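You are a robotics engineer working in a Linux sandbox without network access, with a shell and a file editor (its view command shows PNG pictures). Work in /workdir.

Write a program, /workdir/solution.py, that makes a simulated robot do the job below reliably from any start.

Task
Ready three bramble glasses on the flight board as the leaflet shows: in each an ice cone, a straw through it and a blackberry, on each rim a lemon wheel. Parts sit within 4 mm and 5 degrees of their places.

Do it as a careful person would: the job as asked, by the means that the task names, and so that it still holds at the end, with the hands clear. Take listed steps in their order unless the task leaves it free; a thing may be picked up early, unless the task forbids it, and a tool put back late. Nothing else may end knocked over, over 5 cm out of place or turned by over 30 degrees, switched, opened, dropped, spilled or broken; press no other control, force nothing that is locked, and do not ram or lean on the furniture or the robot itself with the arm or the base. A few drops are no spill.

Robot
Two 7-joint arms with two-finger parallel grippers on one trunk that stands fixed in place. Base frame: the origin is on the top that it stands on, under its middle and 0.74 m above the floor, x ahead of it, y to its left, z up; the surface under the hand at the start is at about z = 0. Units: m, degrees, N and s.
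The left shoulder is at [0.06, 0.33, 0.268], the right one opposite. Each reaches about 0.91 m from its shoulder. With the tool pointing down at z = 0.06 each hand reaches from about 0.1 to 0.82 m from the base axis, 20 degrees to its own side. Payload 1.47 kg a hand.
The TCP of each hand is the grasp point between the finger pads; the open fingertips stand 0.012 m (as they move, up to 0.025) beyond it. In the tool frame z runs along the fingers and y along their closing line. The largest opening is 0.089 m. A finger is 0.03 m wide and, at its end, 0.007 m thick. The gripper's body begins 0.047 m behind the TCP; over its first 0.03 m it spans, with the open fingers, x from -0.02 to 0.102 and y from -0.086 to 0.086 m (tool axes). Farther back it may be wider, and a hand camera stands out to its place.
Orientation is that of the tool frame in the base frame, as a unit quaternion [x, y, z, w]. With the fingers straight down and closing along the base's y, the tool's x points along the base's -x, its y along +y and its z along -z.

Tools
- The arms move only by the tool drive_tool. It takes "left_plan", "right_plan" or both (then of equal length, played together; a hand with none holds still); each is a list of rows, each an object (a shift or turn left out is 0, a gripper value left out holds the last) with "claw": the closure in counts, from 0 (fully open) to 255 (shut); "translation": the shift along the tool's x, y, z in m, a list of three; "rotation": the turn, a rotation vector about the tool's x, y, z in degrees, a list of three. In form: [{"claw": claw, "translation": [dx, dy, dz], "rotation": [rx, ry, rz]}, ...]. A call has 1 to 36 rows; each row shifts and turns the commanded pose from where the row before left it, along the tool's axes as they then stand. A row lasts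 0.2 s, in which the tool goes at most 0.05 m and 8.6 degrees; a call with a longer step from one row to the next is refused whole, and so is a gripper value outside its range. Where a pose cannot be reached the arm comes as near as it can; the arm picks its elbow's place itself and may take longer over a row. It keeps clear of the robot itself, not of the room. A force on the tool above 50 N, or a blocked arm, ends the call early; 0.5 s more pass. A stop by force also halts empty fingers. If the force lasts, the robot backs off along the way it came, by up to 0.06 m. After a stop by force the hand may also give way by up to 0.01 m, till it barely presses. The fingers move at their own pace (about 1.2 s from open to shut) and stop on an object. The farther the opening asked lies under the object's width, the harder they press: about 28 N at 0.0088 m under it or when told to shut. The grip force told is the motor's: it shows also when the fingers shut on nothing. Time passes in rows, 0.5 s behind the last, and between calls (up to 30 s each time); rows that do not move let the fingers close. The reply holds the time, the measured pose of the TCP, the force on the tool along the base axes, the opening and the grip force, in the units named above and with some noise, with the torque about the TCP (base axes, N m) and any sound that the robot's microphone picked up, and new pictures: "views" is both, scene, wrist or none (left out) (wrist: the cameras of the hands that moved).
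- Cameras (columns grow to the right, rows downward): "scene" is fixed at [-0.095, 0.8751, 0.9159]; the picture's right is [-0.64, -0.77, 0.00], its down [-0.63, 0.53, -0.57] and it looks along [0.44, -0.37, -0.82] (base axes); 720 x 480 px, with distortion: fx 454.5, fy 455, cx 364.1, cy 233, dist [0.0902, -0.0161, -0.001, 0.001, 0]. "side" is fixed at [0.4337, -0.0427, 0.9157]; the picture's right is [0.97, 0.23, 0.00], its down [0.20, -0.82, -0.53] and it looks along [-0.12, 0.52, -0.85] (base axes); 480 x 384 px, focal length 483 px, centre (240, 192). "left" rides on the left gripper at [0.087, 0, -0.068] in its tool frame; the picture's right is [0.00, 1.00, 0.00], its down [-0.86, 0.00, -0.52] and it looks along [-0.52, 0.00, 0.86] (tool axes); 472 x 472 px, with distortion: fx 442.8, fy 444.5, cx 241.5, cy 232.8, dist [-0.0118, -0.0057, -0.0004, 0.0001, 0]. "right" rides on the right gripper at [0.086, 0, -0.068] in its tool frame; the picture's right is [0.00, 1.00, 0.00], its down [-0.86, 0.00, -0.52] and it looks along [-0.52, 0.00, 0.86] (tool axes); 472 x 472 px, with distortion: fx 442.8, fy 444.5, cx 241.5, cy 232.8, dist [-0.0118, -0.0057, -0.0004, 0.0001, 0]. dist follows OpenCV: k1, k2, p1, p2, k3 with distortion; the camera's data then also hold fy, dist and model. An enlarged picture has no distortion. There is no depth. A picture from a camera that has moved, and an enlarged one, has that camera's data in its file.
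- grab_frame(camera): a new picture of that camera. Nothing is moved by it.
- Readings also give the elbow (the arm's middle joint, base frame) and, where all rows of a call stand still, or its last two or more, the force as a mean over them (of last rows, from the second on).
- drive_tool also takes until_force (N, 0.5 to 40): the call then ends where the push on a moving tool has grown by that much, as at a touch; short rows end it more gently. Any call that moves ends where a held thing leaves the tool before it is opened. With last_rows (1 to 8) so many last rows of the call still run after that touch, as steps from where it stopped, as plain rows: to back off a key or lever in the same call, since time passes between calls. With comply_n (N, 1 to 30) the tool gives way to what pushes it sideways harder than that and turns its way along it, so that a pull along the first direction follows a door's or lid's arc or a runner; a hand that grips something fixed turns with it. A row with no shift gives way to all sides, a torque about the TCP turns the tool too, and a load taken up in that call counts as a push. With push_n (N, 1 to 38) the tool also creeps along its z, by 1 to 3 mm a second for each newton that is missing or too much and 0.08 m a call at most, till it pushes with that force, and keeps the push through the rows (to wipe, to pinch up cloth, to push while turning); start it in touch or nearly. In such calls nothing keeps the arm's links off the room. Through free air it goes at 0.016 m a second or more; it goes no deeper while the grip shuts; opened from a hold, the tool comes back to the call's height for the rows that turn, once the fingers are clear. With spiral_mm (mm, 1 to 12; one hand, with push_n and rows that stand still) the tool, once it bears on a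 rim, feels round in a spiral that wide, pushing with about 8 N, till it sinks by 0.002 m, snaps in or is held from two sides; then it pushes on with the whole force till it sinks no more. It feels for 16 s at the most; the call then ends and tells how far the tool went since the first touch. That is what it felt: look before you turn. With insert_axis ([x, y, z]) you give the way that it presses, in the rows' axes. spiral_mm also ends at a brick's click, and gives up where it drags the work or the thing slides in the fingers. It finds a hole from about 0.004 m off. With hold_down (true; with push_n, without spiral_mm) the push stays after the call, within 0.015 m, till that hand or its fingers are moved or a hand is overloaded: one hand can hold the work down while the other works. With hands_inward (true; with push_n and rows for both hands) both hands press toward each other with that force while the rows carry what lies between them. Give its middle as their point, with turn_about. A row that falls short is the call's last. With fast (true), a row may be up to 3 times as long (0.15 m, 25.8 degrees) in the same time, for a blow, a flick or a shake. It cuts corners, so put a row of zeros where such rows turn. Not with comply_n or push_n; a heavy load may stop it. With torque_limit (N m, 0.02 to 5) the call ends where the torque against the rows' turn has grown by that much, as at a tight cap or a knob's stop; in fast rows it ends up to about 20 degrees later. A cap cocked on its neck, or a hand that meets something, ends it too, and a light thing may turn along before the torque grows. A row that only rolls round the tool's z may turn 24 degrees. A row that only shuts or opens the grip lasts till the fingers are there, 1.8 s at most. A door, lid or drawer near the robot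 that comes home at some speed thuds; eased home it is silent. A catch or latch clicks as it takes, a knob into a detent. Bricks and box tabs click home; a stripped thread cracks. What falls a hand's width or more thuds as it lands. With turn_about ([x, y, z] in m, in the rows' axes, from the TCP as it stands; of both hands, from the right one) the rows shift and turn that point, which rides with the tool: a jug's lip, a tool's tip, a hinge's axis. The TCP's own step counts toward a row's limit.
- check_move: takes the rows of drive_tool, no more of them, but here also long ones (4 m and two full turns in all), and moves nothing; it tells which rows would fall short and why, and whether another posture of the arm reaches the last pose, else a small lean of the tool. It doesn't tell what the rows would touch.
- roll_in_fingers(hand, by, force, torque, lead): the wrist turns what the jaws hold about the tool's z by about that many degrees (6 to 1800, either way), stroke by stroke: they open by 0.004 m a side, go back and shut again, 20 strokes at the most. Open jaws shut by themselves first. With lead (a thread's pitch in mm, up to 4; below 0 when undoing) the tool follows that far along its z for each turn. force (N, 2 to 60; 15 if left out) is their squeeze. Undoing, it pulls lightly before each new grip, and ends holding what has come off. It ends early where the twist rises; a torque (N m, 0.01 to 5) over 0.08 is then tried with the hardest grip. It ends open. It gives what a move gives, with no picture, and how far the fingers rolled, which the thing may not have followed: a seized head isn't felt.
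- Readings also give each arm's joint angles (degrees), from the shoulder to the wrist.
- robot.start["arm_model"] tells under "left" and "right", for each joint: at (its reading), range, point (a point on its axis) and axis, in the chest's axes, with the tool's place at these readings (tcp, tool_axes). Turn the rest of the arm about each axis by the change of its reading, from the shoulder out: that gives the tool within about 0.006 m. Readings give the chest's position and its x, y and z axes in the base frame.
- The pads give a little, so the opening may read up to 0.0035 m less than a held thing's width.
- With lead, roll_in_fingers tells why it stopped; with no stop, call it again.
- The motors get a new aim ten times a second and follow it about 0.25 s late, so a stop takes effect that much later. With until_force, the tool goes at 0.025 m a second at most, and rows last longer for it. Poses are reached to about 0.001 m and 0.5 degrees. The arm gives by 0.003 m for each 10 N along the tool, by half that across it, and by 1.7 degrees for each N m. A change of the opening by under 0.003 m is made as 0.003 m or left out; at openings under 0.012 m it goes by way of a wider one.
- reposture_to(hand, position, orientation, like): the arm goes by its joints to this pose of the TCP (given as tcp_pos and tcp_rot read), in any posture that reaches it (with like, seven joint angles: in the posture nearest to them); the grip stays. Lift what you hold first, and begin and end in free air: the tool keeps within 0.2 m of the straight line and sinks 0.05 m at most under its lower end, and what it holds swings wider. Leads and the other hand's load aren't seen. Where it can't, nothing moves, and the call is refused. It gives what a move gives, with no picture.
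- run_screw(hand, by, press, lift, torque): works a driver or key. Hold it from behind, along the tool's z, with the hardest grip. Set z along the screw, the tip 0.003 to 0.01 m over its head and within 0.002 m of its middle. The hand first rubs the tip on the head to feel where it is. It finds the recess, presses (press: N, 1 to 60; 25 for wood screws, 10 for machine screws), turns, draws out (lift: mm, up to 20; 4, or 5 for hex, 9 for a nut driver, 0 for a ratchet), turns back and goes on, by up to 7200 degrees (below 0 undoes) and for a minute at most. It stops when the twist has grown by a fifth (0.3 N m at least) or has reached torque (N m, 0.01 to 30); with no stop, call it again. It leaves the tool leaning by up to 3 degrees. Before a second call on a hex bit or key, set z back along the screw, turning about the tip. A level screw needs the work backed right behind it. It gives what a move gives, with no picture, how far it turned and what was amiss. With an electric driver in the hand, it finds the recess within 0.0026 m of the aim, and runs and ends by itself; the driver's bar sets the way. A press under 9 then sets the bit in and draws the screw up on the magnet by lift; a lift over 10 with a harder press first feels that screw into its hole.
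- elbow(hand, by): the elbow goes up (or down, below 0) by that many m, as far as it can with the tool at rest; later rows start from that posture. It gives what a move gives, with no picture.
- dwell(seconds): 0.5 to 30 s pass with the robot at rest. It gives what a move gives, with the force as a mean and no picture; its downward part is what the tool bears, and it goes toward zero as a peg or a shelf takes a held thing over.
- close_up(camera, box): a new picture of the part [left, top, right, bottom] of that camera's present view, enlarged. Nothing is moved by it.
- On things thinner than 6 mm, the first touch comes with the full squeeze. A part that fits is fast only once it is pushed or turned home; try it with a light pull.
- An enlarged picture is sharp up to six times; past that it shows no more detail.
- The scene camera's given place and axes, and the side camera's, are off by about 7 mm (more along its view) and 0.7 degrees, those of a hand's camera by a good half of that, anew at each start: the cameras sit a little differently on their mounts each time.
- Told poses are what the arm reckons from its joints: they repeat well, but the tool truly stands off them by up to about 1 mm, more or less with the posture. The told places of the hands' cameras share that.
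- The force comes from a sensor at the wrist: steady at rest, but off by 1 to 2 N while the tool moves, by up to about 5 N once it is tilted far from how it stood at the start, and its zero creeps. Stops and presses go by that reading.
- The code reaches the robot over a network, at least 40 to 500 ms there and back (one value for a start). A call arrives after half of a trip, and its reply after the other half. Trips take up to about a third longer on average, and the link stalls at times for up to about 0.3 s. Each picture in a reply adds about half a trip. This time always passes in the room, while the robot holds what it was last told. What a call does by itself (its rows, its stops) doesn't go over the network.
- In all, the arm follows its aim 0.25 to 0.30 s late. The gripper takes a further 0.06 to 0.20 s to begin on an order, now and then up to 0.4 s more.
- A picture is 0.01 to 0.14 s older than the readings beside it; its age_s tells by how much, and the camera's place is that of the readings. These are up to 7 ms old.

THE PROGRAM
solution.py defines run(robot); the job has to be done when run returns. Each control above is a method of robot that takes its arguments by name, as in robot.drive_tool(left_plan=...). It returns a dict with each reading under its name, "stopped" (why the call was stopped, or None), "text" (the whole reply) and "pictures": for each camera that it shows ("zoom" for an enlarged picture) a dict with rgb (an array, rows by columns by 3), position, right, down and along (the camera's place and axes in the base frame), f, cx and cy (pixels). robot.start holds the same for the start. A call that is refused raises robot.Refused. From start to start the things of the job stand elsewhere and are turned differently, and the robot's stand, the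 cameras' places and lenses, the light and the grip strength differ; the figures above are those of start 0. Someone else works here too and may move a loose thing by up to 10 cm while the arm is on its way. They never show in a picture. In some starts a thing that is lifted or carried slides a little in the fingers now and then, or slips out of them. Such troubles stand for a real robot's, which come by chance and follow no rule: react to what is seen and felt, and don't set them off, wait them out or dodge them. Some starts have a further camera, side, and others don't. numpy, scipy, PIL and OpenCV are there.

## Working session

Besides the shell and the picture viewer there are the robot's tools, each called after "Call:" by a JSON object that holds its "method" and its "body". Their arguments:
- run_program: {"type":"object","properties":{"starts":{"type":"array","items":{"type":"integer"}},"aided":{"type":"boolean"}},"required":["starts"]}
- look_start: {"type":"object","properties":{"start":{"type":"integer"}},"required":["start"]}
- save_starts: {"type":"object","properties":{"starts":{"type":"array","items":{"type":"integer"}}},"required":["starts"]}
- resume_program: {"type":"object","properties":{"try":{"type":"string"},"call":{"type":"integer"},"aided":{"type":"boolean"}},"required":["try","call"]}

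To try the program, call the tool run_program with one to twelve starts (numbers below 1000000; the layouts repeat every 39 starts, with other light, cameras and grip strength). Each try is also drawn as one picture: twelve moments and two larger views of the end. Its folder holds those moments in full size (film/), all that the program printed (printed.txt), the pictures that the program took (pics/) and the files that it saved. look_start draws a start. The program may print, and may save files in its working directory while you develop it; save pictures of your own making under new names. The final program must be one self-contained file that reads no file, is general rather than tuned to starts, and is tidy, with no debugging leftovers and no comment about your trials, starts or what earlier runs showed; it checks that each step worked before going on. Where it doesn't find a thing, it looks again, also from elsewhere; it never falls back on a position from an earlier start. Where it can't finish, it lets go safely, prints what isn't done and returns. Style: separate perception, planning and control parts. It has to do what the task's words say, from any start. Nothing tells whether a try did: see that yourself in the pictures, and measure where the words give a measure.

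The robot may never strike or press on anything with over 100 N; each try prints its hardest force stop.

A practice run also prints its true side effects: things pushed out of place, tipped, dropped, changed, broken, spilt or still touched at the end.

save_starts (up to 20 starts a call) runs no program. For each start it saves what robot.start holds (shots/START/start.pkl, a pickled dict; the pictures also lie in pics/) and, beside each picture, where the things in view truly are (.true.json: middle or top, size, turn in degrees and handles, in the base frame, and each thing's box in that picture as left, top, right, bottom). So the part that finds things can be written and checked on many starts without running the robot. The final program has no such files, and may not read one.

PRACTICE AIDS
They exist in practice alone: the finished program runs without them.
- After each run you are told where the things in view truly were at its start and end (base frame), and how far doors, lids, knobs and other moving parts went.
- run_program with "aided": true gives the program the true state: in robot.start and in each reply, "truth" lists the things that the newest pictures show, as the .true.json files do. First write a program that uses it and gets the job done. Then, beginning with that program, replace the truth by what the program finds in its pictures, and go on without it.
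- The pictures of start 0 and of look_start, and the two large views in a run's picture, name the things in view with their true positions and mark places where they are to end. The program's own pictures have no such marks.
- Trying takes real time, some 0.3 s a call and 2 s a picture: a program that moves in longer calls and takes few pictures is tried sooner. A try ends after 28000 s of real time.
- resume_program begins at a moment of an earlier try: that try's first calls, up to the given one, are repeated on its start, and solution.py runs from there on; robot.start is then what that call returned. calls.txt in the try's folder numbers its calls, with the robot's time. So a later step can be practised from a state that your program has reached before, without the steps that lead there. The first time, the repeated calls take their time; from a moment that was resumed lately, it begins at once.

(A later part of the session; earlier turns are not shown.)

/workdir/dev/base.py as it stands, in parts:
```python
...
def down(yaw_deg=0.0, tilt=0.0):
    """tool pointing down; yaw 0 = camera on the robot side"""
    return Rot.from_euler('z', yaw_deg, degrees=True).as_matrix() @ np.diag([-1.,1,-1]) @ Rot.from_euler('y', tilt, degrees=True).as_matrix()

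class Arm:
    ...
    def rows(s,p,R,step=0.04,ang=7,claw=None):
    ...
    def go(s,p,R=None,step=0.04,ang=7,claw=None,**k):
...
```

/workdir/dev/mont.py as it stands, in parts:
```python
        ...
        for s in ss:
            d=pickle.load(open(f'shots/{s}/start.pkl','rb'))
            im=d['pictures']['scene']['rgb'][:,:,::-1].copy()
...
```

View /workdir/dev/v.png

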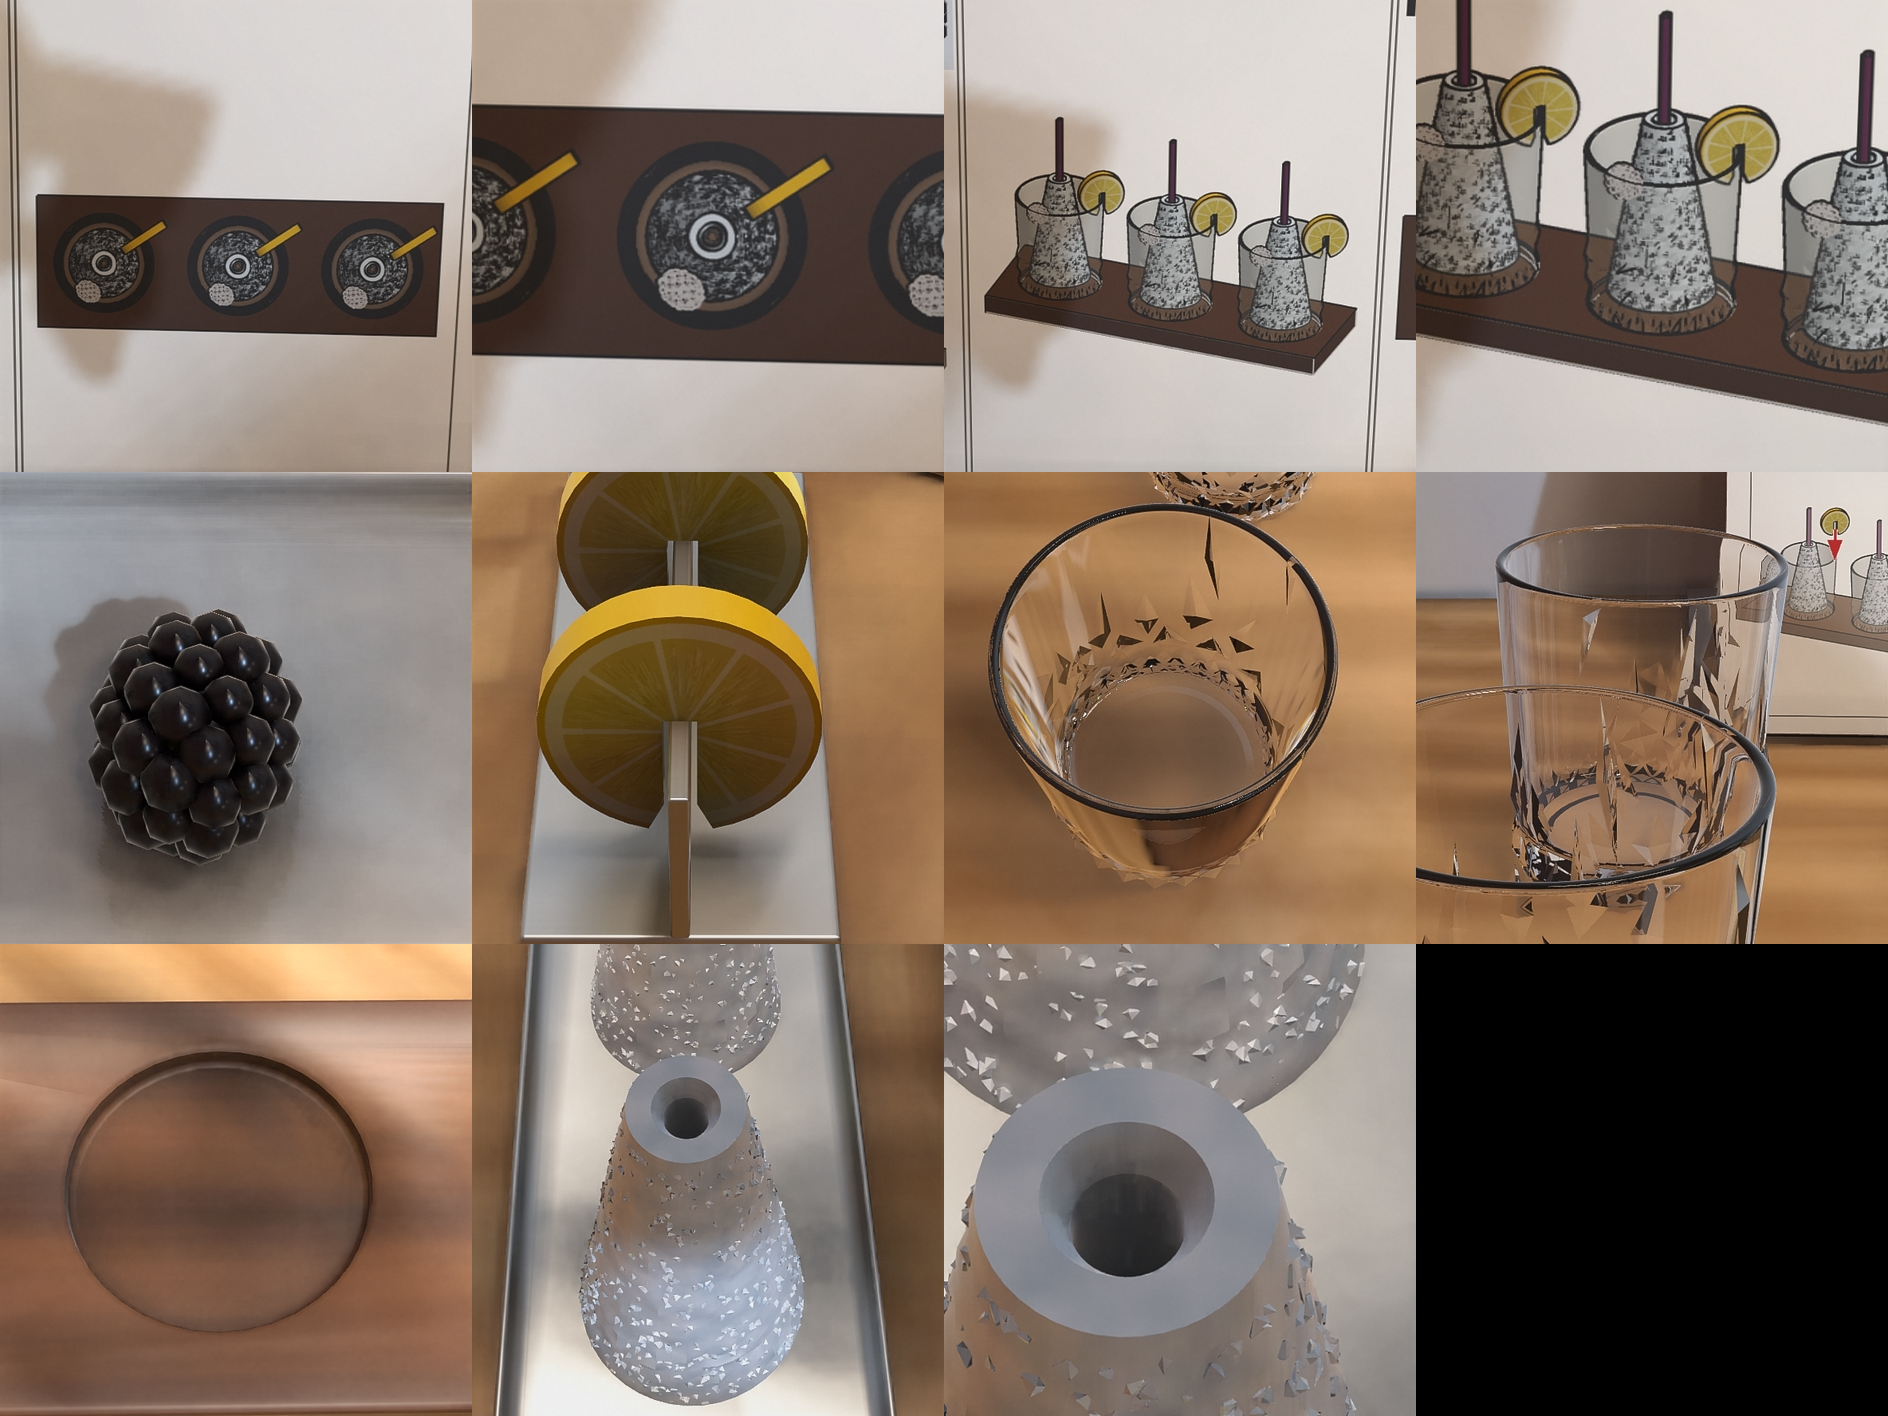

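```bash
cd /workdir; cat > dev/cam.py <<'E'
import numpy as np,cv2,json
def load(path):
    j=json.load(open(path[:-4]+'.json')); j['rgb']=cv2.imread(path)[:,:,::-1].copy()
    for k in ('position','right','down','along'): j[k]=np.array(j[k])
    return j
def proj(p,X):
    d=np.asarray(X,float)-p['position']; z=d@p['along']
    x=d@p['right']/z; y=d@p['down']/z
    if 'dist' in p:
        k1,k2,p1,p2,k3=p['dist']; r2=x*x+y*y; s=1+k1*r2+k2*r2*r2+k3*r2**3
        x,y=x*s+2*p1*x*y+p2*(r2+2*x*x),y*s+p1*(r2+2*y*y)+2*p2*x*y
    return np.stack([p['cx']+p['f']*x,p['cy']+p.get('fy',p['f'])*y],-1)
def plane(p,o,ex,ey,half,res):
    n=int(2*half/res); a=(np.arange(n)-(n-1)/2)*res
    X=np.array(o)+a[None,:,None]*np.array(ex)-a[:,None,None]*np.array(ey)
    u=proj(p,X).astype(np.float32)
    return cv2.remap(p['rgb'],u[...,0],u[...,1],cv2.INTER_CUBIC)
def grid(im,half,res,step):
    im=im.copy(); n=im.shape[0]
    for k in range(-int(half/step),int(half/step)+1):
        v=int(round((n-1)/2+k*step/res)); c=(0,255,0) if k%5 else (255,0,0)
        im[v%n,::3]=c; im[::3,v%n]=c
    return im
E
cat > dev/meas.py <<'E'
import sys; sys.path.insert(0,'dev')
from cam import *
P='runs/005_start0/pics/'
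im=cv2.imread(P+'002_zoom.png')[::-1,::-1].copy()
g=cv2.cvtColor(cv2.resize(im,None,fx=4,fy=4,interpolation=cv2.INTER_CUBIC),cv2.COLOR_BGR2GRAY)
m=(g<110).astype(np.uint8); m=cv2.morphologyEx(m,cv2.MORPH_OPEN,np.ones((15,15)))
c=max(cv2.findContours(m,0,1)[0],key=cv2.contourArea)[:,0].astype(float)
q=cv2.approxPolyDP(c.astype(np.float32),40,True)[:,0]
q=np.array([q[np.argmin(q@d)] for d in ([1,1],[-1,1],[-1,-1],[1,-1])])
L=[]
for i in range(4):
    a,b=q[i],q[(i+1)%4]; t=(b-a)/np.linalg.norm(b-a); n=np.array([-t[1],t[0]])
    s=c[(abs((c-a)@n)<12)&((c-a)@t>30)&((c-b)@t<-30)]
    v=cv2.fitLine(s.astype(np.float32),cv2.DIST_HUBER,0,.01,.01)[:,0]; L.append(np.cross([v[2],v[3],1],[v[2]+v[0],v[3]+v[1],1]))
q=np.array([np.cross(L[i-1],L[i]) for i in range(4)]); q=q[:,:2]/q[:,2:]
S=5;e=0.3
H=cv2.getPerspectiveTransform(np.float32(q),np.float32([[-e,-e],[330+e,-e],[330+e,110+e],[-e,110+e]])*S)
w=cv2.warpPerspective(cv2.resize(im,None,fx=4,fy=4,interpolation=cv2.INTER_CUBIC),H,(330*S,110*S))
hsv=cv2.cvtColor(w,cv2.COLOR_BGR2HSV)
y=((hsv[...,0]>15)&(hsv[...,0]<35)&(hsv[...,1]>150)&(hsv[...,2]>90)).astype(np.uint8)
n,l,st,ce=cv2.connectedComponentsWithStats(y)
for i in range(1,n):
    if st[i,4]>1000:
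        p=np.argwhere(l==i)[:,::-1]/S; p=(p-[165,55])*[1,-1]; ev,V=np.linalg.eigh(np.cov(p.T)); print('lemon',p.mean(0),np.degrees(np.arctan(V[1,1]/V[0,1])),np.sqrt(12*ev))
gb=cv2.GaussianBlur(hsv[...,2],(0,0),3)
for cx in (-110,0,110):
    x0,y0=int((165+cx-32)*S),int((55+8)*S)
    sub=gb[y0:y0+30*S,x0:x0+30*S]; mk=(sub>0.7*sub.max()).astype(np.uint8); mk=cv2.morphologyEx(mk,cv2.MORPH_CLOSE,np.ones((9,9)));mk=cv2.morphologyEx(mk,cv2.MORPH_OPEN,np.ones((19,19)))
    p=(np.argwhere(mk)[:,::-1]+[x0,y0])/S; p=(p-[165,55])*[1,-1]; ev,V=np.linalg.eigh(np.cov(p.T)); print('berry',p.mean(0),4*np.sqrt(ev),np.degrees(np.arctan(V[1,1]/V[0,1])))
for cx in (-110,0,110):
    cv2.circle(w,((165+cx)*S,55*S),41*S,(0,255,0),1); cv2.circle(w,((165+cx)*S,55*S),2,(0,255,0),1)
a=grid(plane(load(P+'028_zoom.png'),[0.37,0.295,0.104],[0,-1,0],[1,0,0],.0165,.00006),.0165,.00006,.002)
c,s=np.cos(np.radians(27)),np.sin(np.radians(27))
b=grid(plane(load(P+'014_zoom.png'),[0.443-s*.0035,0.65+c*.0035,0.032],[-c,-s,0],[0,0,1],.0275,.0001),.0275,.0001,.002)
d=grid(plane(load(P+'023_zoom.png'),[0.223,0.578,0.018],[0,-1,0],[1,0,0],.055,.0002),.055,.0002,.005)
row=np.hstack([cv2.resize(x,(550,550)) for x in (a,b,d)])[:,:,::-1]
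cv2.imwrite('dev/v.png',np.vstack([w,row]))
E
python3 dev/meas.py
```

```text
lemon [-77.06153572  22.06160698] 34.3553164749164 [ 5.78142975 38.26893048]
lemon [143.27279802  22.46501592] 34.32287586367565 [ 5.95303582 37.2258279 ]
lemon [33.23446925 22.42244418] 34.33895262080387 [ 5.70191562 36.05252199]
berry [-122.72755596  -24.0254386 ] [16.28489905 20.72502386] -33.1880382120614
berry [-13.02527052 -23.60459464] [15.76974936 20.59421417] -26.925852378269973
berry [ 96.90565638 -23.98151845] [16.29760485 20.70431216] -32.62086890014734
```

View /workdir/dev/v.png

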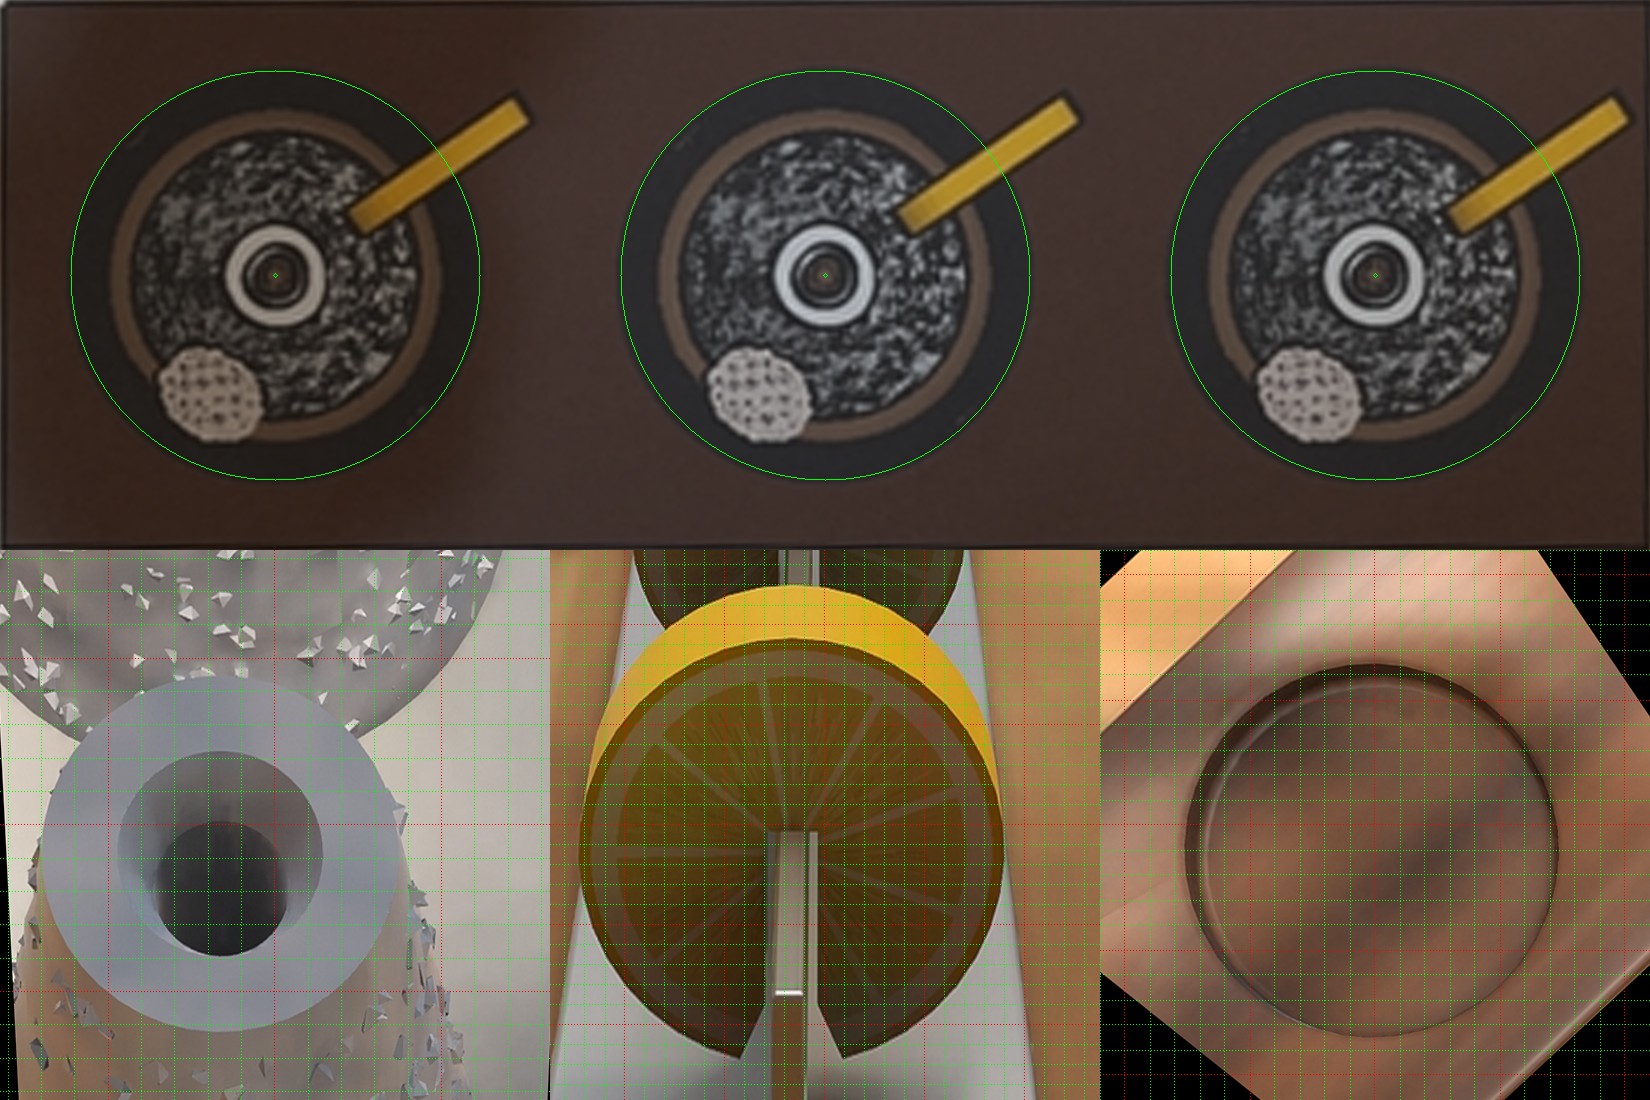

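```bash
cd /workdir; cat > dev/lay.py <<'E'
import pickle,json,glob,numpy as np,cv2
def truth(s):
    th={}
    for f in glob.glob(f'shots/{s%39}/pics/*.true.json'):
        for t in json.load(open(f))['things']:
            th[(t['name'],tuple(t['centre']))]=t
    out={}
    for (n,c),t in th.items(): out.setdefault(n,[]).append(t)
    return out
if __name__=='__main__':
    ims=[]
    for s in range(39):
        T=truth(s); im=np.full((150,300,3),255,np.uint8); S=200
        P=lambda x,y:(int((1.03-y)*S),int((0.65-x)*S))
        for y in (.33,-.33): cv2.circle(im,P(.06,y),13,(0,0,0),-1)
        b=T['flight board'][0]; a=np.radians(b['yaw']); c=np.array(b['centre'][:2]); e=np.array([np.cos(a),np.sin(a)]); n=np.array([-e[1],e[0]])
        cv2.fillPoly(im,[np.array([P(*(c+i*.165*e+j*.055*n)) for i,j in ((1,1),(1,-1),(-1,-1),(-1,1))])],(40,80,140))
        for k,col,r in (('serving glass',(255,150,0),8),('ice cone',(150,150,150),6),('purple straw',(200,0,200),2),('lemon wheel',(0,200,255),4),('garnish blackberry',(0,0,0),2)):
            for t in T.get(k,[]): cv2.circle(im,P(*t['centre'][:2]),r,col,-1)
        cv2.putText(im,str(s),(250,20),0,.6,(0,0,255),2); cv2.rectangle(im,(0,0),(299,149),(0,0,0))
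        ims.append(im)
        R=[c+i*.11*e for i in (-1,0,1)]
        dl=lambda p:np.hypot(p[0]-.06,p[1]-.33); dr=lambda p:np.hypot(p[0]-.06,p[1]+.33)
        f=lambda L,d:'%.2f-%.2f'%(min(map(d,L)),max(map(d,L)))
        g=lambda k:[t['centre'] for t in T[k]]
        if s in (0,4,6,7,17,18,19,20,21,23,26,30,34,35,36,38): print(s,'board L',f(R,dl),'R',f(R,dr),'glass L',f(g('serving glass'),dl),'cone L',f(g('ice cone'),dl),'straw L',f(g('purple straw'),dl),'R',f(g('purple straw'),dr),[k for k in T if len(T[k])!=3 and k!='flight board'])
    ims+= [ims[0]*0]*3
    cv2.imwrite('dev/v.png',np.vstack([np.hstack(ims[i:i+6]) for i in range(0,42,6)]))
E
python3 dev/lay.py
```

```text
0 board L 0.29-0.34 R 0.86-0.99 glass L 0.53-0.60 cone L 0.22-0.40 straw L 0.39-0.48 R 0.64-0.69 []
4 board L 0.16-0.31 R 0.82-0.91 glass L 0.50-0.64 cone L 0.19-0.36 straw L 0.24-0.30 R 0.44-0.44 []
6 board L 0.16-0.35 R 0.82-0.98 glass L 0.49-0.70 cone L 0.18-0.36 straw L 0.20-0.24 R 0.51-0.56 []
7 board L 0.18-0.37 R 0.82-1.03 glass L 0.48-0.61 cone L 0.14-0.32 straw L 0.25-0.32 R 0.54-0.59 []
17 board L 0.18-0.37 R 0.84-0.96 glass L 0.50-0.72 cone L 0.23-0.41 straw L 0.27-0.32 R 0.50-0.56 []
18 board L 0.18-0.23 R 0.54-0.75 glass L 0.21-0.40 cone L 0.36-0.46 straw L 0.45-0.49 R 0.29-0.35 []
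19 board L 0.24-0.27 R 0.85-0.93 glass L 0.49-0.68 cone L 0.16-0.34 straw L 0.19-0.25 R 0.51-0.55 []
20 board L 0.18-0.34 R 0.54-0.69 glass L 0.18-0.52 cone L 0.39-0.52 straw L 0.53-0.59 R 0.36-0.43 []
21 board L 0.27-0.45 R 0.35-0.53 glass L 0.13-0.37 cone L 0.58-0.67 straw L 0.70-0.75 R 0.15-0.24 []
23 board L 0.24-0.27 R 0.84-0.93 glass L 0.47-0.62 cone L 0.20-0.37 straw L 0.33-0.40 R 0.53-0.58 []
26 board L 0.17-0.39 R 0.39-0.53 glass L 0.17-0.42 cone L 0.58-0.67 straw L 0.68-0.75 R 0.23-0.31 []
30 board L 0.35-0.49 R 0.38-0.56 glass L 0.24-0.38 cone L 0.59-0.69 straw L 0.77-0.79 R 0.31-0.39 []
34 board L 0.17-0.26 R 0.49-0.54 glass L 0.27-0.33 cone L 0.51-0.56 straw L 0.70-0.71 R 0.25-0.34 []
35 board L 0.16-0.28 R 0.45-0.66 glass L 0.11-0.40 cone L 0.43-0.53 straw L 0.56-0.61 R 0.24-0.30 []
36 board L 0.19-0.38 R 0.84-0.99 glass L 0.45-0.60 cone L 0.23-0.41 straw L 0.25-0.31 R 0.50-0.54 []
38 board L 0.25-0.37 R 0.45-0.65 glass L 0.13-0.37 cone L 0.45-0.55 straw L 0.60-0.60 R 0.26-0.35 []
```

View /workdir/dev/v.png

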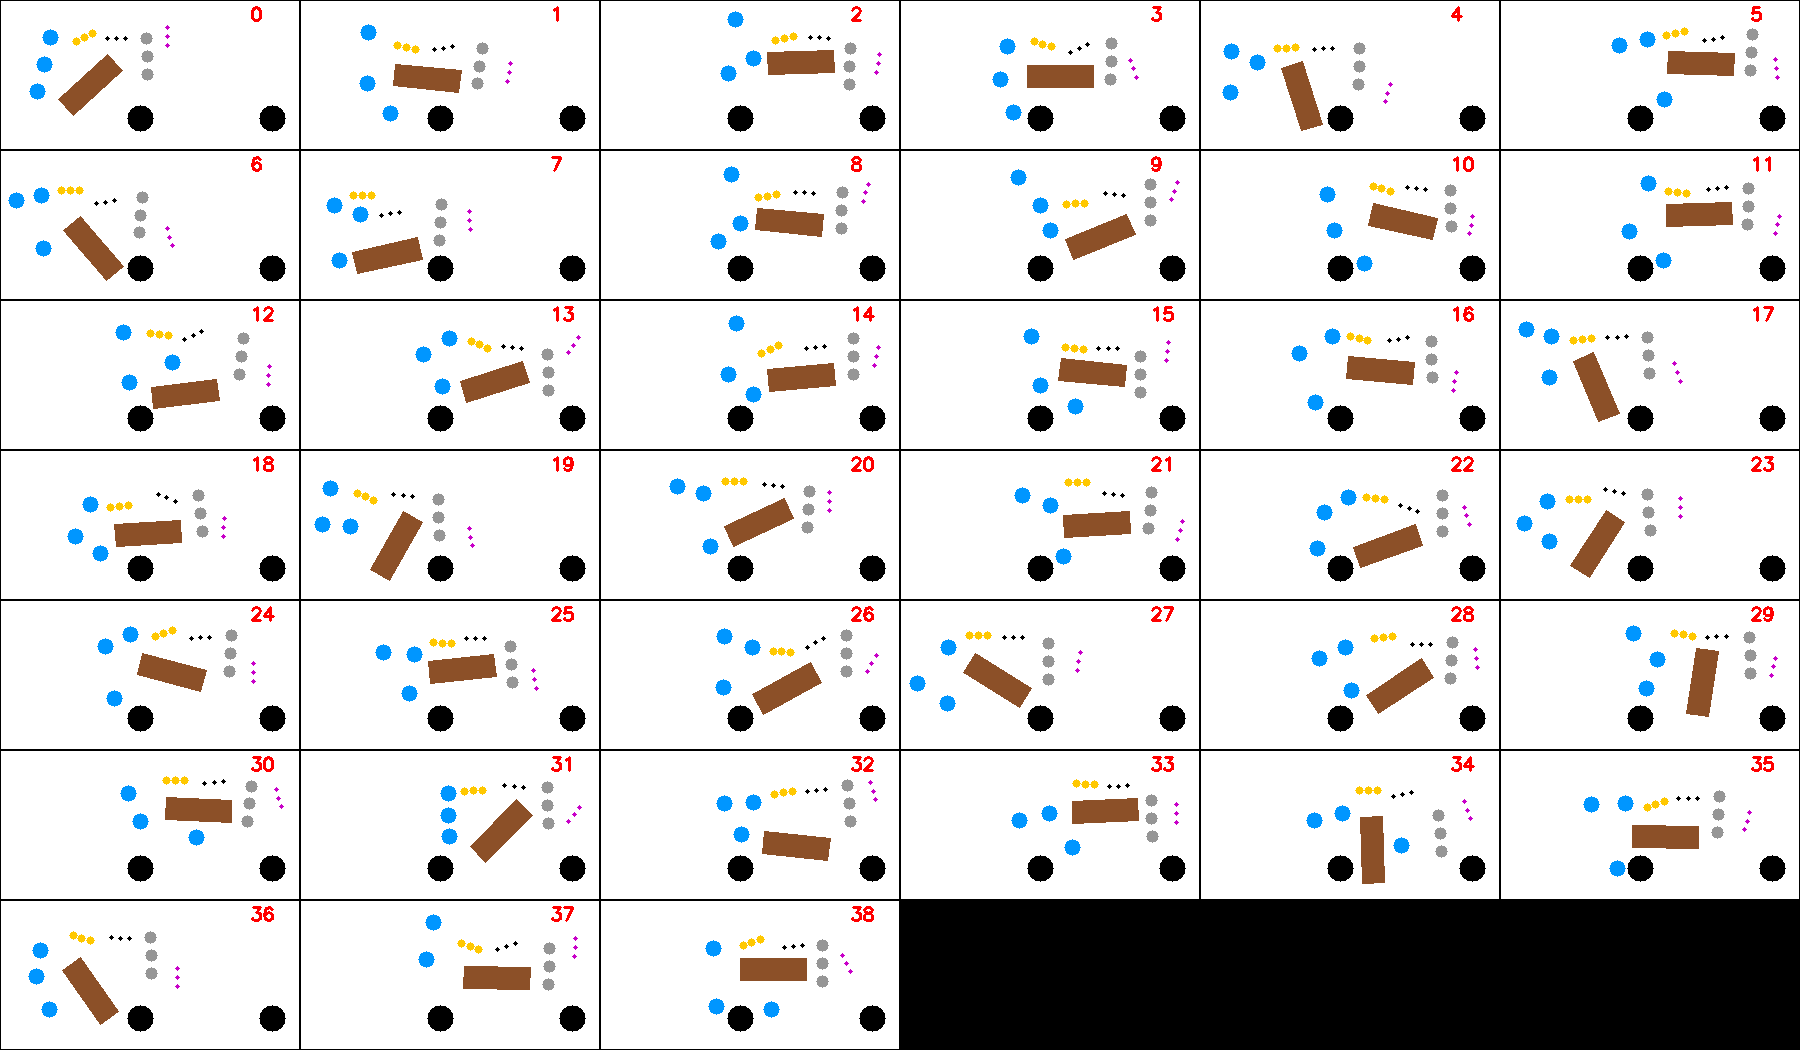

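```bash
cd /workdir; cat dev/base.py > solution.py; cat >> solution.py <<'E'
def longrows(A,poses):
    p,R=A.p,A.R; rows=[]
    for p2,R2 in poses:
        rows.append({'translation':(R.T@(np.array(p2)-p)).tolist(),'rotation':Rot.from_matrix(R.T@R2).as_rotvec(degrees=True).tolist()}); p,R=np.array(p2),R2
    return rows
def run(robot):
    L=Arm(robot,'left'); Rr=Arm(robot,'right')
    r=L.go([0.30,0.0+0.2,0.27],down(0),views='none')
    cam=np.array([0,-1,0.])
    # right camera looks horizontally at the left gripper
    Rr.go([0.36,-0.16,0.34],down(90,-50),views='wrist')
    Rr.go([0.33,-0.10,0.33],down(90,-62),views='wrist')
    L.go([0.30,0.2,0.27],down(-90),views='none'); robot.grab_frame(camera='right')
    robot.close_up(camera='right',box=[150,100,330,280])
    L.go([0.30,0.2,0.27],down(0),claw=200,views='none');L.go([0.30,0.2,0.27],down(0),claw=200,views='wrist'); robot.grab_frame(camera='right')
    robot.close_up(camera='right',box=[150,100,330,280])
    L.go([0.30,0.2,0.27],down(-90),views='none'); robot.grab_frame(camera='right')
    robot.close_up(camera='right',box=[150,100,330,280])
    L.go([0.30,0.45,0.3],down(0),claw=0)
    r=L.go([0.06,0.62,0.3],down(90))
    for yaw,tilt in ((90,0),(180,0),(0,0),(90,20),(90,35),(-90,0),(-90,-20)):
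        mid=[] if yaw>=0 else [([0.06,0.62,0.3],down(0))]
        r=robot.check_move(left_plan=longrows(L,mid+[([0.06,0.62,0.3],down(yaw,tilt)),([0.06,0.441,0.2],down(yaw,tilt)),([0.06,0.441,0.08],down(yaw,tilt))]))
        print(yaw,tilt,r)
E
```

```text
(no output)
```

Call:
{"method": "run_program", "body": {"starts": [35]}}

```text
start 35: the program ran to its end; ended at 22 s after 22 calls; force stops 0; side effects: sr berry pourer is still touched; pressed on wallx- with the arm or base; picture: runs/006_start35/film.png
truly, at the start (base frame, m): flight board middle [0.215, 0.204, 0.009], turned -91.0 degrees; serving glass middle [0.06, 0.441, 0.048], turned 162.0 degrees; ice cone middle [0.237, -0.058, 0.054], turned -93.0 degrees; purple straw middle [0.252, -0.194, 0.088], turned -105.0 degrees; garnish blackberry middle [0.41, 0.136, 0.013], turned -10.0 degrees; lemon wheel middle [0.363, 0.294, 0.032], turned 20.0 degrees; serving glass middle [0.382, 0.401, 0.048], turned -103.0 degrees; ice cone middle [0.327, -0.062, 0.054], turned -23.0 degrees; purple straw middle [0.295, -0.206, 0.088], turned -105.0 degrees; garnish blackberry middle [0.41, 0.09, 0.013], turned -1.0 degrees; lemon wheel middle [0.379, 0.252, 0.032], turned 20.0 degrees; serving glass middle [0.378, 0.574, 0.048], turned 130.0 degrees; ice cone middle [0.416, -0.066, 0.054], turned 47.0 degrees; purple straw middle [0.339, -0.218, 0.088], turned -105.0 degrees; garnish blackberry middle [0.41, 0.044, 0.013], turned 8.0 degrees; lemon wheel middle [0.394, 0.21, 0.032], turned 20.0 degrees
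truly, at the end (base frame, m): flight board middle [0.215, 0.204, 0.009], turned -91.0 degrees; serving glass middle [0.06, 0.441, 0.048], turned 162.0 degrees; ice cone middle [0.237, -0.058, 0.054], turned -93.0 degrees; purple straw middle [0.252, -0.194, 0.088], turned -105.0 degrees; garnish blackberry middle [0.41, 0.136, 0.013], turned -10.0 degrees; lemon wheel middle [0.363, 0.294, 0.032], turned 20.0 degrees; serving glass middle [0.382, 0.401, 0.048], turned -103.0 degrees; ice cone middle [0.327, -0.062, 0.054], turned -23.0 degrees; purple straw middle [0.295, -0.206, 0.088], turned -105.0 degrees; garnish blackberry middle [0.41, 0.09, 0.013], turned -1.0 degrees; lemon wheel middle [0.379, 0.252, 0.032], turned 20.0 degrees; serving glass middle [0.378, 0.574, 0.048], turned 130.0 degrees; ice cone middle [0.416, -0.066, 0.054], turned 47.0 degrees; purple straw middle [0.339, -0.218, 0.088], turned -105.0 degrees; garnish blackberry middle [0.41, 0.044, 0.013], turned 8.0 degrees; lemon wheel middle [0.394, 0.21, 0.032], turned 20.0 degrees
hes the last pose from here)", 'left hand would fall short': "row 1, 2, 3 (row 1: the arm would meet the robot's body; short by 0.272 m and 69.0 degrees; no clear posture reaches the last pose from here)", 'pictures': {}}
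0 0 {'stopped': None, 'text': "left hand would fall short: row 1, 2, 3 (row 1: the arm would meet the robot's body; short by 0.05 m and 8.0 degrees; no clear posture reaches the last pose from here)", 'left hand would fall short': "row 1, 2, 3 (row 1: the arm would meet the robot's body; short by 0.05 m and 8.0 degrees; no clear posture reaches the last pose from here)", 'pictures': {}}
90 20 {'stopped': None, 'text': "left hand would fall short: row 2, 3 (row 2: the arm would meet the robot's body; short by 0.021 m and 0.0 degrees; no clear posture reaches the last pose from here; it does with the tool turned by [-11.0, -10.0, 4.0] degrees about the base axes)", 'left hand would fall short': "row 2, 3 (row 2: the arm would meet the robot's body; short by 0.021 m and 0.0 degrees; no clear posture reaches the last pose from here; it does with the tool turned by [-11.0, -10.0, 4.0] degrees about the base axes)", 'pictures': {}}
90 35 {'stopped': None, 'text': "left hand would fall short: row 3 (row 3: the arm would meet the robot's body; short by 0.1 m and 0.0 degrees; another posture of the arm reaches the last pose)", 'left hand would fall short': "row 3 (row 3: the arm would meet the robot's body; short by 0.1 m and 0.0 degrees; another posture of the arm reaches the last pose)", 'pictures': {}}
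-90 0 {'stopped': None, 'text': "left hand would fall short: row 1, 2, 3, 4 (row 1: the arm would meet the robot's body; short by 0.05 m and 8.0 degrees; no clear posture reaches the last pose from here; it does with the tool turned by [-11.0, -11.0, 0.0] degrees about the base axes)", 'left hand would fall short': "row 1, 2, 3, 4 (row 1: the arm would meet the robot's body; short by 0.05 m and 8.0 degrees; no clear posture reaches the last pose from here; it does with the tool turned by [-11.0, -11.0, 0.0] degrees about the base axes)", 'pictures': {}}
-90 -20 {'stopped': None, 'text': "left hand would fall short: row 1, 2, 3, 4 (row 1: the arm would meet the robot's body; short by 0.05 m and 8.0 degrees; another posture of the arm reaches the last pose)", 'left hand would fall short': "row 1, 2, 3, 4 (row 1: the arm would meet the robot's body; short by 0.05 m and 8.0 degrees; another posture of the arm reaches the last pose)", 'pictures': {}}
```

```bash
cd /workdir; cut -c1-260 runs/006_start35/printed.txt | head -11; python3 -c "
import cv2,numpy as np,glob
f=sorted(glob.glob('runs/006_start35/pics/*.png'))[4:]
print([x[-13:] for x in f])
ims=[cv2.imread(n)[::-1,::-1] for n in f]+[cv2.resize(cv2.imread(sorted(glob.glob('runs/006_start35/film/*'))[-1]),(472,472))]
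while len(ims)<12: ims.append(ims[0]*0)
cv2.imwrite('dev/v.png',np.vstack([np.hstack(ims[i:i+5]) for i in (0,5)]))"
```

```text
go left [0.3  0.2  0.27] err [-0.8  0.   0.2] [0.23 0.   0.  ] t 1.4 F [-0.1, -0.1, 0.2] open 0.0887 0.1 q [69.8, -49.3, -29.7, 143.9, -22.4, 82.1, -127.4] None
go right [ 0.36 -0.16  0.34] err [12.3 16.7 -8.7] [ -5.31   5.57 -11.56] t 4.8 F [-0.9, -1.9, -1.9] open 0.0887 0.1 q [121.1, -115.8, -42.1, 140.2, -66.2, 95.4, -175.3] None
go right [ 0.33 -0.1   0.33] err [ 24.2  20.5 -11.2] [ -6.15   4.99 -11.78] t 5.9 F [-1.4, -1.4, -2.1] open 0.0887 0.1 q [112.6, -114.9, -57.2, 151.3, -74.3, 71.7, -173.8] None
go left [0.3  0.2  0.27] err [-0.1  0.8  0.2] [-0.08 -0.24  0.16] t 9.1 F [-0.2, -0.1, -0.3] open 0.0887 0.1 q [127.3, -92.9, -41.9, 137.4, -52.6, 122.7, -175.2] None
go left [0.3  0.2  0.27] err [-0.2  0.6 -0.2] [-0.11 -0.23  0.  ] t 12.5 F [0.1, 0.2, 0.1] open 0.0187 0.1 q [107.8, -75.5, -44.5, 140.3, -44.6, 104.3, -99.8] None
go left [0.3  0.2  0.27] err [-0.3  0.5 -0.2] [-0.23 -0.23 -0.23] t 13.3 F [-0.2, 0.2, 0.3] open 0.0187 0.2 q [107.9, -75.6, -44.5, 140.3, -44.7, 104.3, -99.9] None
go left [0.3  0.2  0.27] err [-0.5  0.3 -0.1] [-0.32  0.16 -0.  ] t 16.8 F [-0.3, 0.0, 0.3] open 0.0187 0.1 q [127.2, -93.0, -42.0, 137.3, -52.4, 122.5, -175.3] None
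go left [0.3  0.45 0.3 ] err [  -1.  -202.4  -24.1] [ -0.37  -0.12 -72.91] t 19.4 F [0.0, 0.1, 0.0] open 0.0887 0.1 q [120.1, -96.1, -38.2, 138.5, -50.0, 126.3, -163.5] stopped in row 4 (left hand): the arm was blocked (upper arm on something outside); the com
go left [0.06 0.62 0.3 ] err [ 233.1 -364.3  -22.7] [ 1.1000e-01 -5.7000e-01 -1.5932e+02] t 21.5 F [0.0, 0.0, 0.3] open 0.0887 0.0 q [121.3, -98.5, -36.2, 139.0, -49.2, 129.0, -158.2] stopped in row 3 (left hand): the arm was blocked (upper arm on something ou
90 0 {'stopped': None, 'text': "left hand would fall short: row 2, 3 (row 2: the arm would meet the robot's body; short by 0.062 m and 0.0 degrees; no clear posture reaches the last pose from here)", 'left hand would fall short': "row 2, 3 (row 2: the arm woul
180 0 {'stopped': None, 'text': "left hand would fall short: row 1, 2, 3 (row 1: the arm would meet the robot's body; short by 0.272 m and 69.0 degrees; no clear posture reaches the last pose from here)", 'left hand would fall short': "row 1, 2, 3 (row 1: the 
['002_right.png', '003_right.png', '006_right.png', '/007_zoom.png', '/010_left.png', '011_right.png', '/012_zoom.png', '014_right.png', '/015_zoom.png']
```

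View /workdir/dev/v.png

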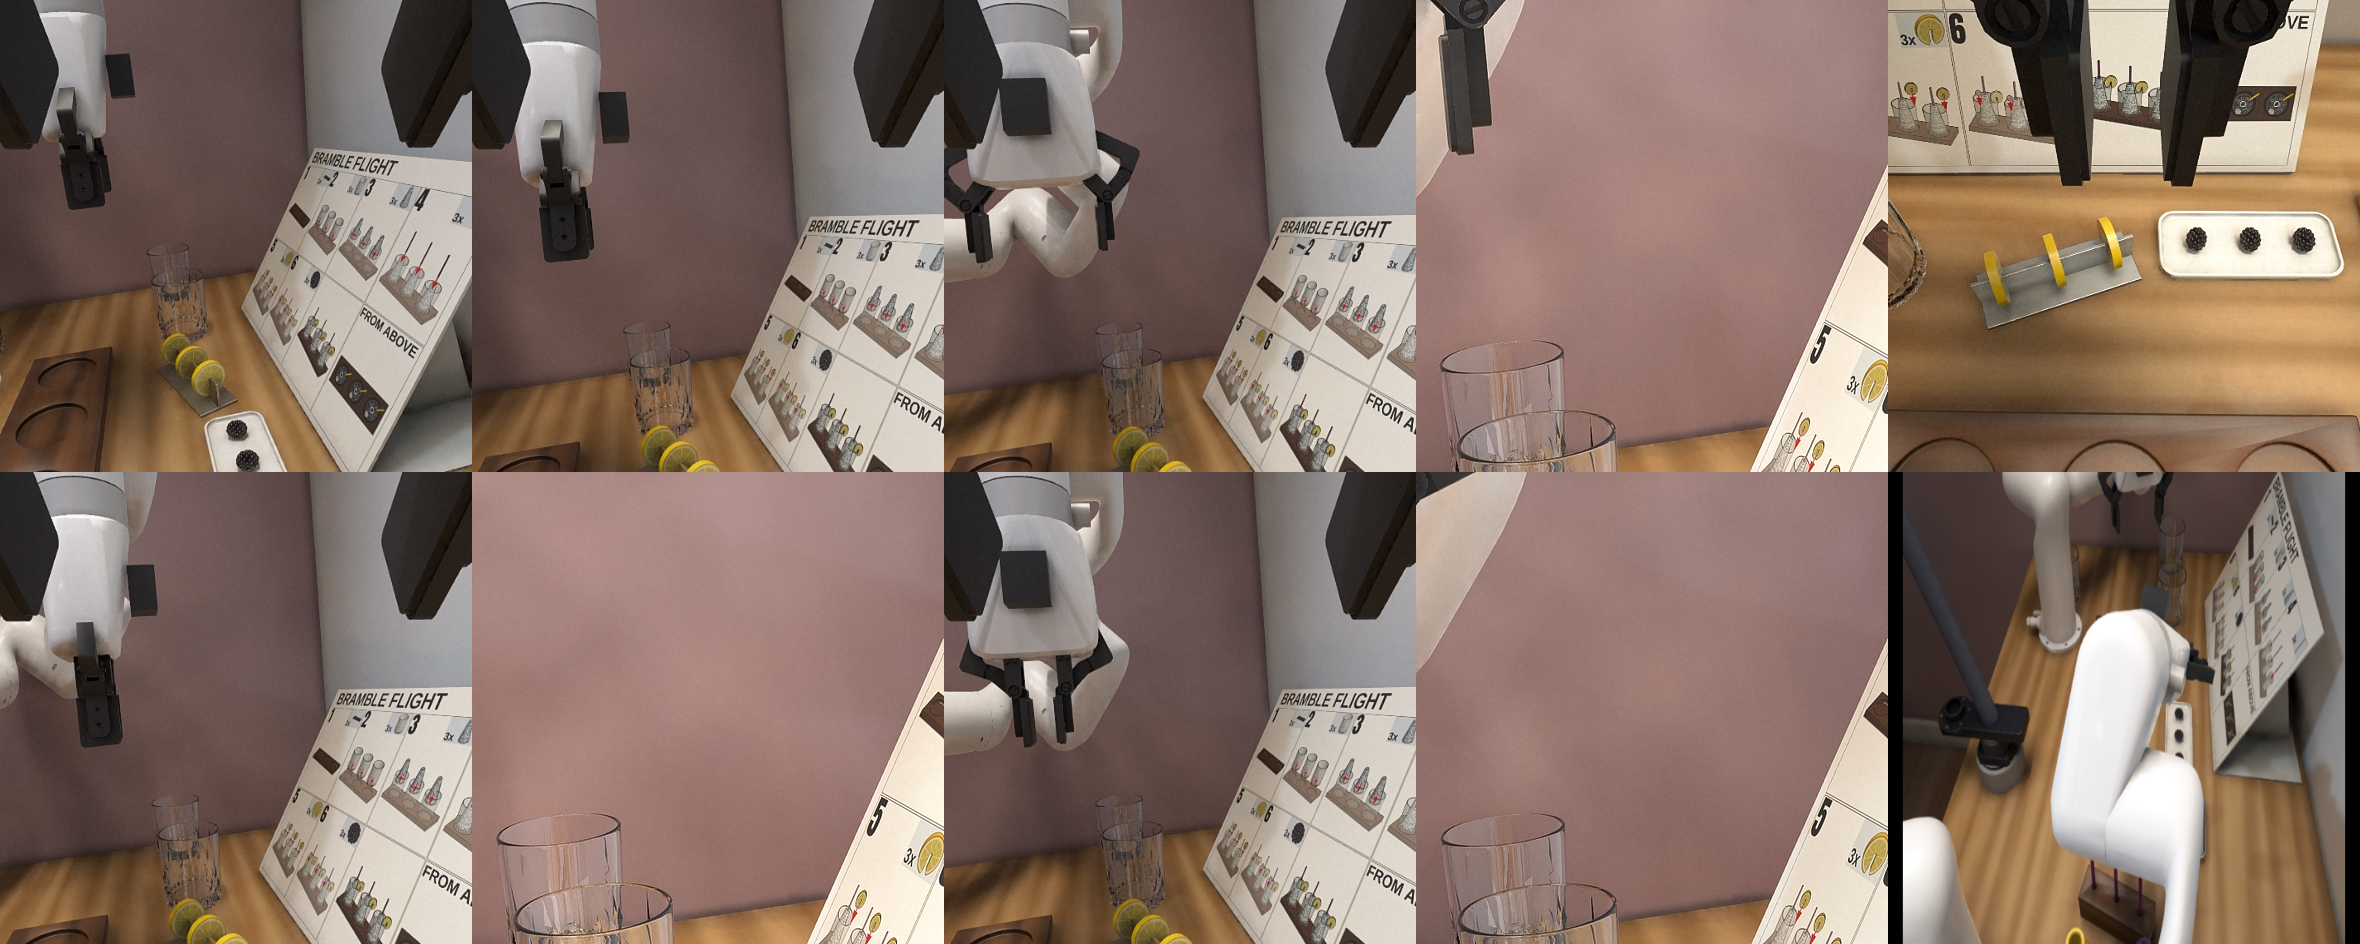

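```bash
cd /workdir; cat > dev/room.py <<'E'
import sys; sys.path.insert(0,'dev')
from cam import *; from lay import truth
import pickle
ims=[]
for s in (0,5,7,10,33,35,38,9):
    d=pickle.load(open(f'shots/{s}/start.pkl','rb'))
    y0=truth(s)['garnish blackberry'][1]['centre'][1]
    y0=round(y0,1)
    for c in ('scene','side'):
        p=d['pictures'][c]
        xs=np.arange(0.85,-0.25,-.004); ys=np.arange(y0+0.8,y0-0.9,-.004)
        X=np.stack([xs[:,None]+0*ys,ys+0*xs[:,None],0*ys+0*xs[:,None]],-1)
        u=proj(p,X).astype(np.float32); dd=(X-p['position']); ok=(dd@p['along'])>0.6*np.linalg.norm(dd,axis=-1)
        im=cv2.remap(p['rgb'],u[...,0],u[...,1],1)*ok[...,None].astype(np.uint8)
        for k in np.arange(-1,1.5,.1):
            i=int(round((0.85-k)/.004)); j=int(round((y0+.8-k)/.004))
            if 0<=i<len(xs): im[i,::4]=(0,255,0); cv2.putText(im,'%.1f'%k,(0,i),0,.35,(255,255,0))
            if 0<=j<len(ys): im[::4,j]=(0,255,0); cv2.putText(im,'%d'%round(k*10),(j,10),0,.35,(255,255,0))
        cv2.putText(im,str(s),(380,260),0,.7,(255,0,0),2)
        ims.append(im[:275,:425,::-1])
cv2.imwrite('dev/v.png',np.vstack([np.hstack(ims[i:i+4]) for i in range(0,16,4)]))
E
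python3 dev/room.py
```

```text
(no output)
```

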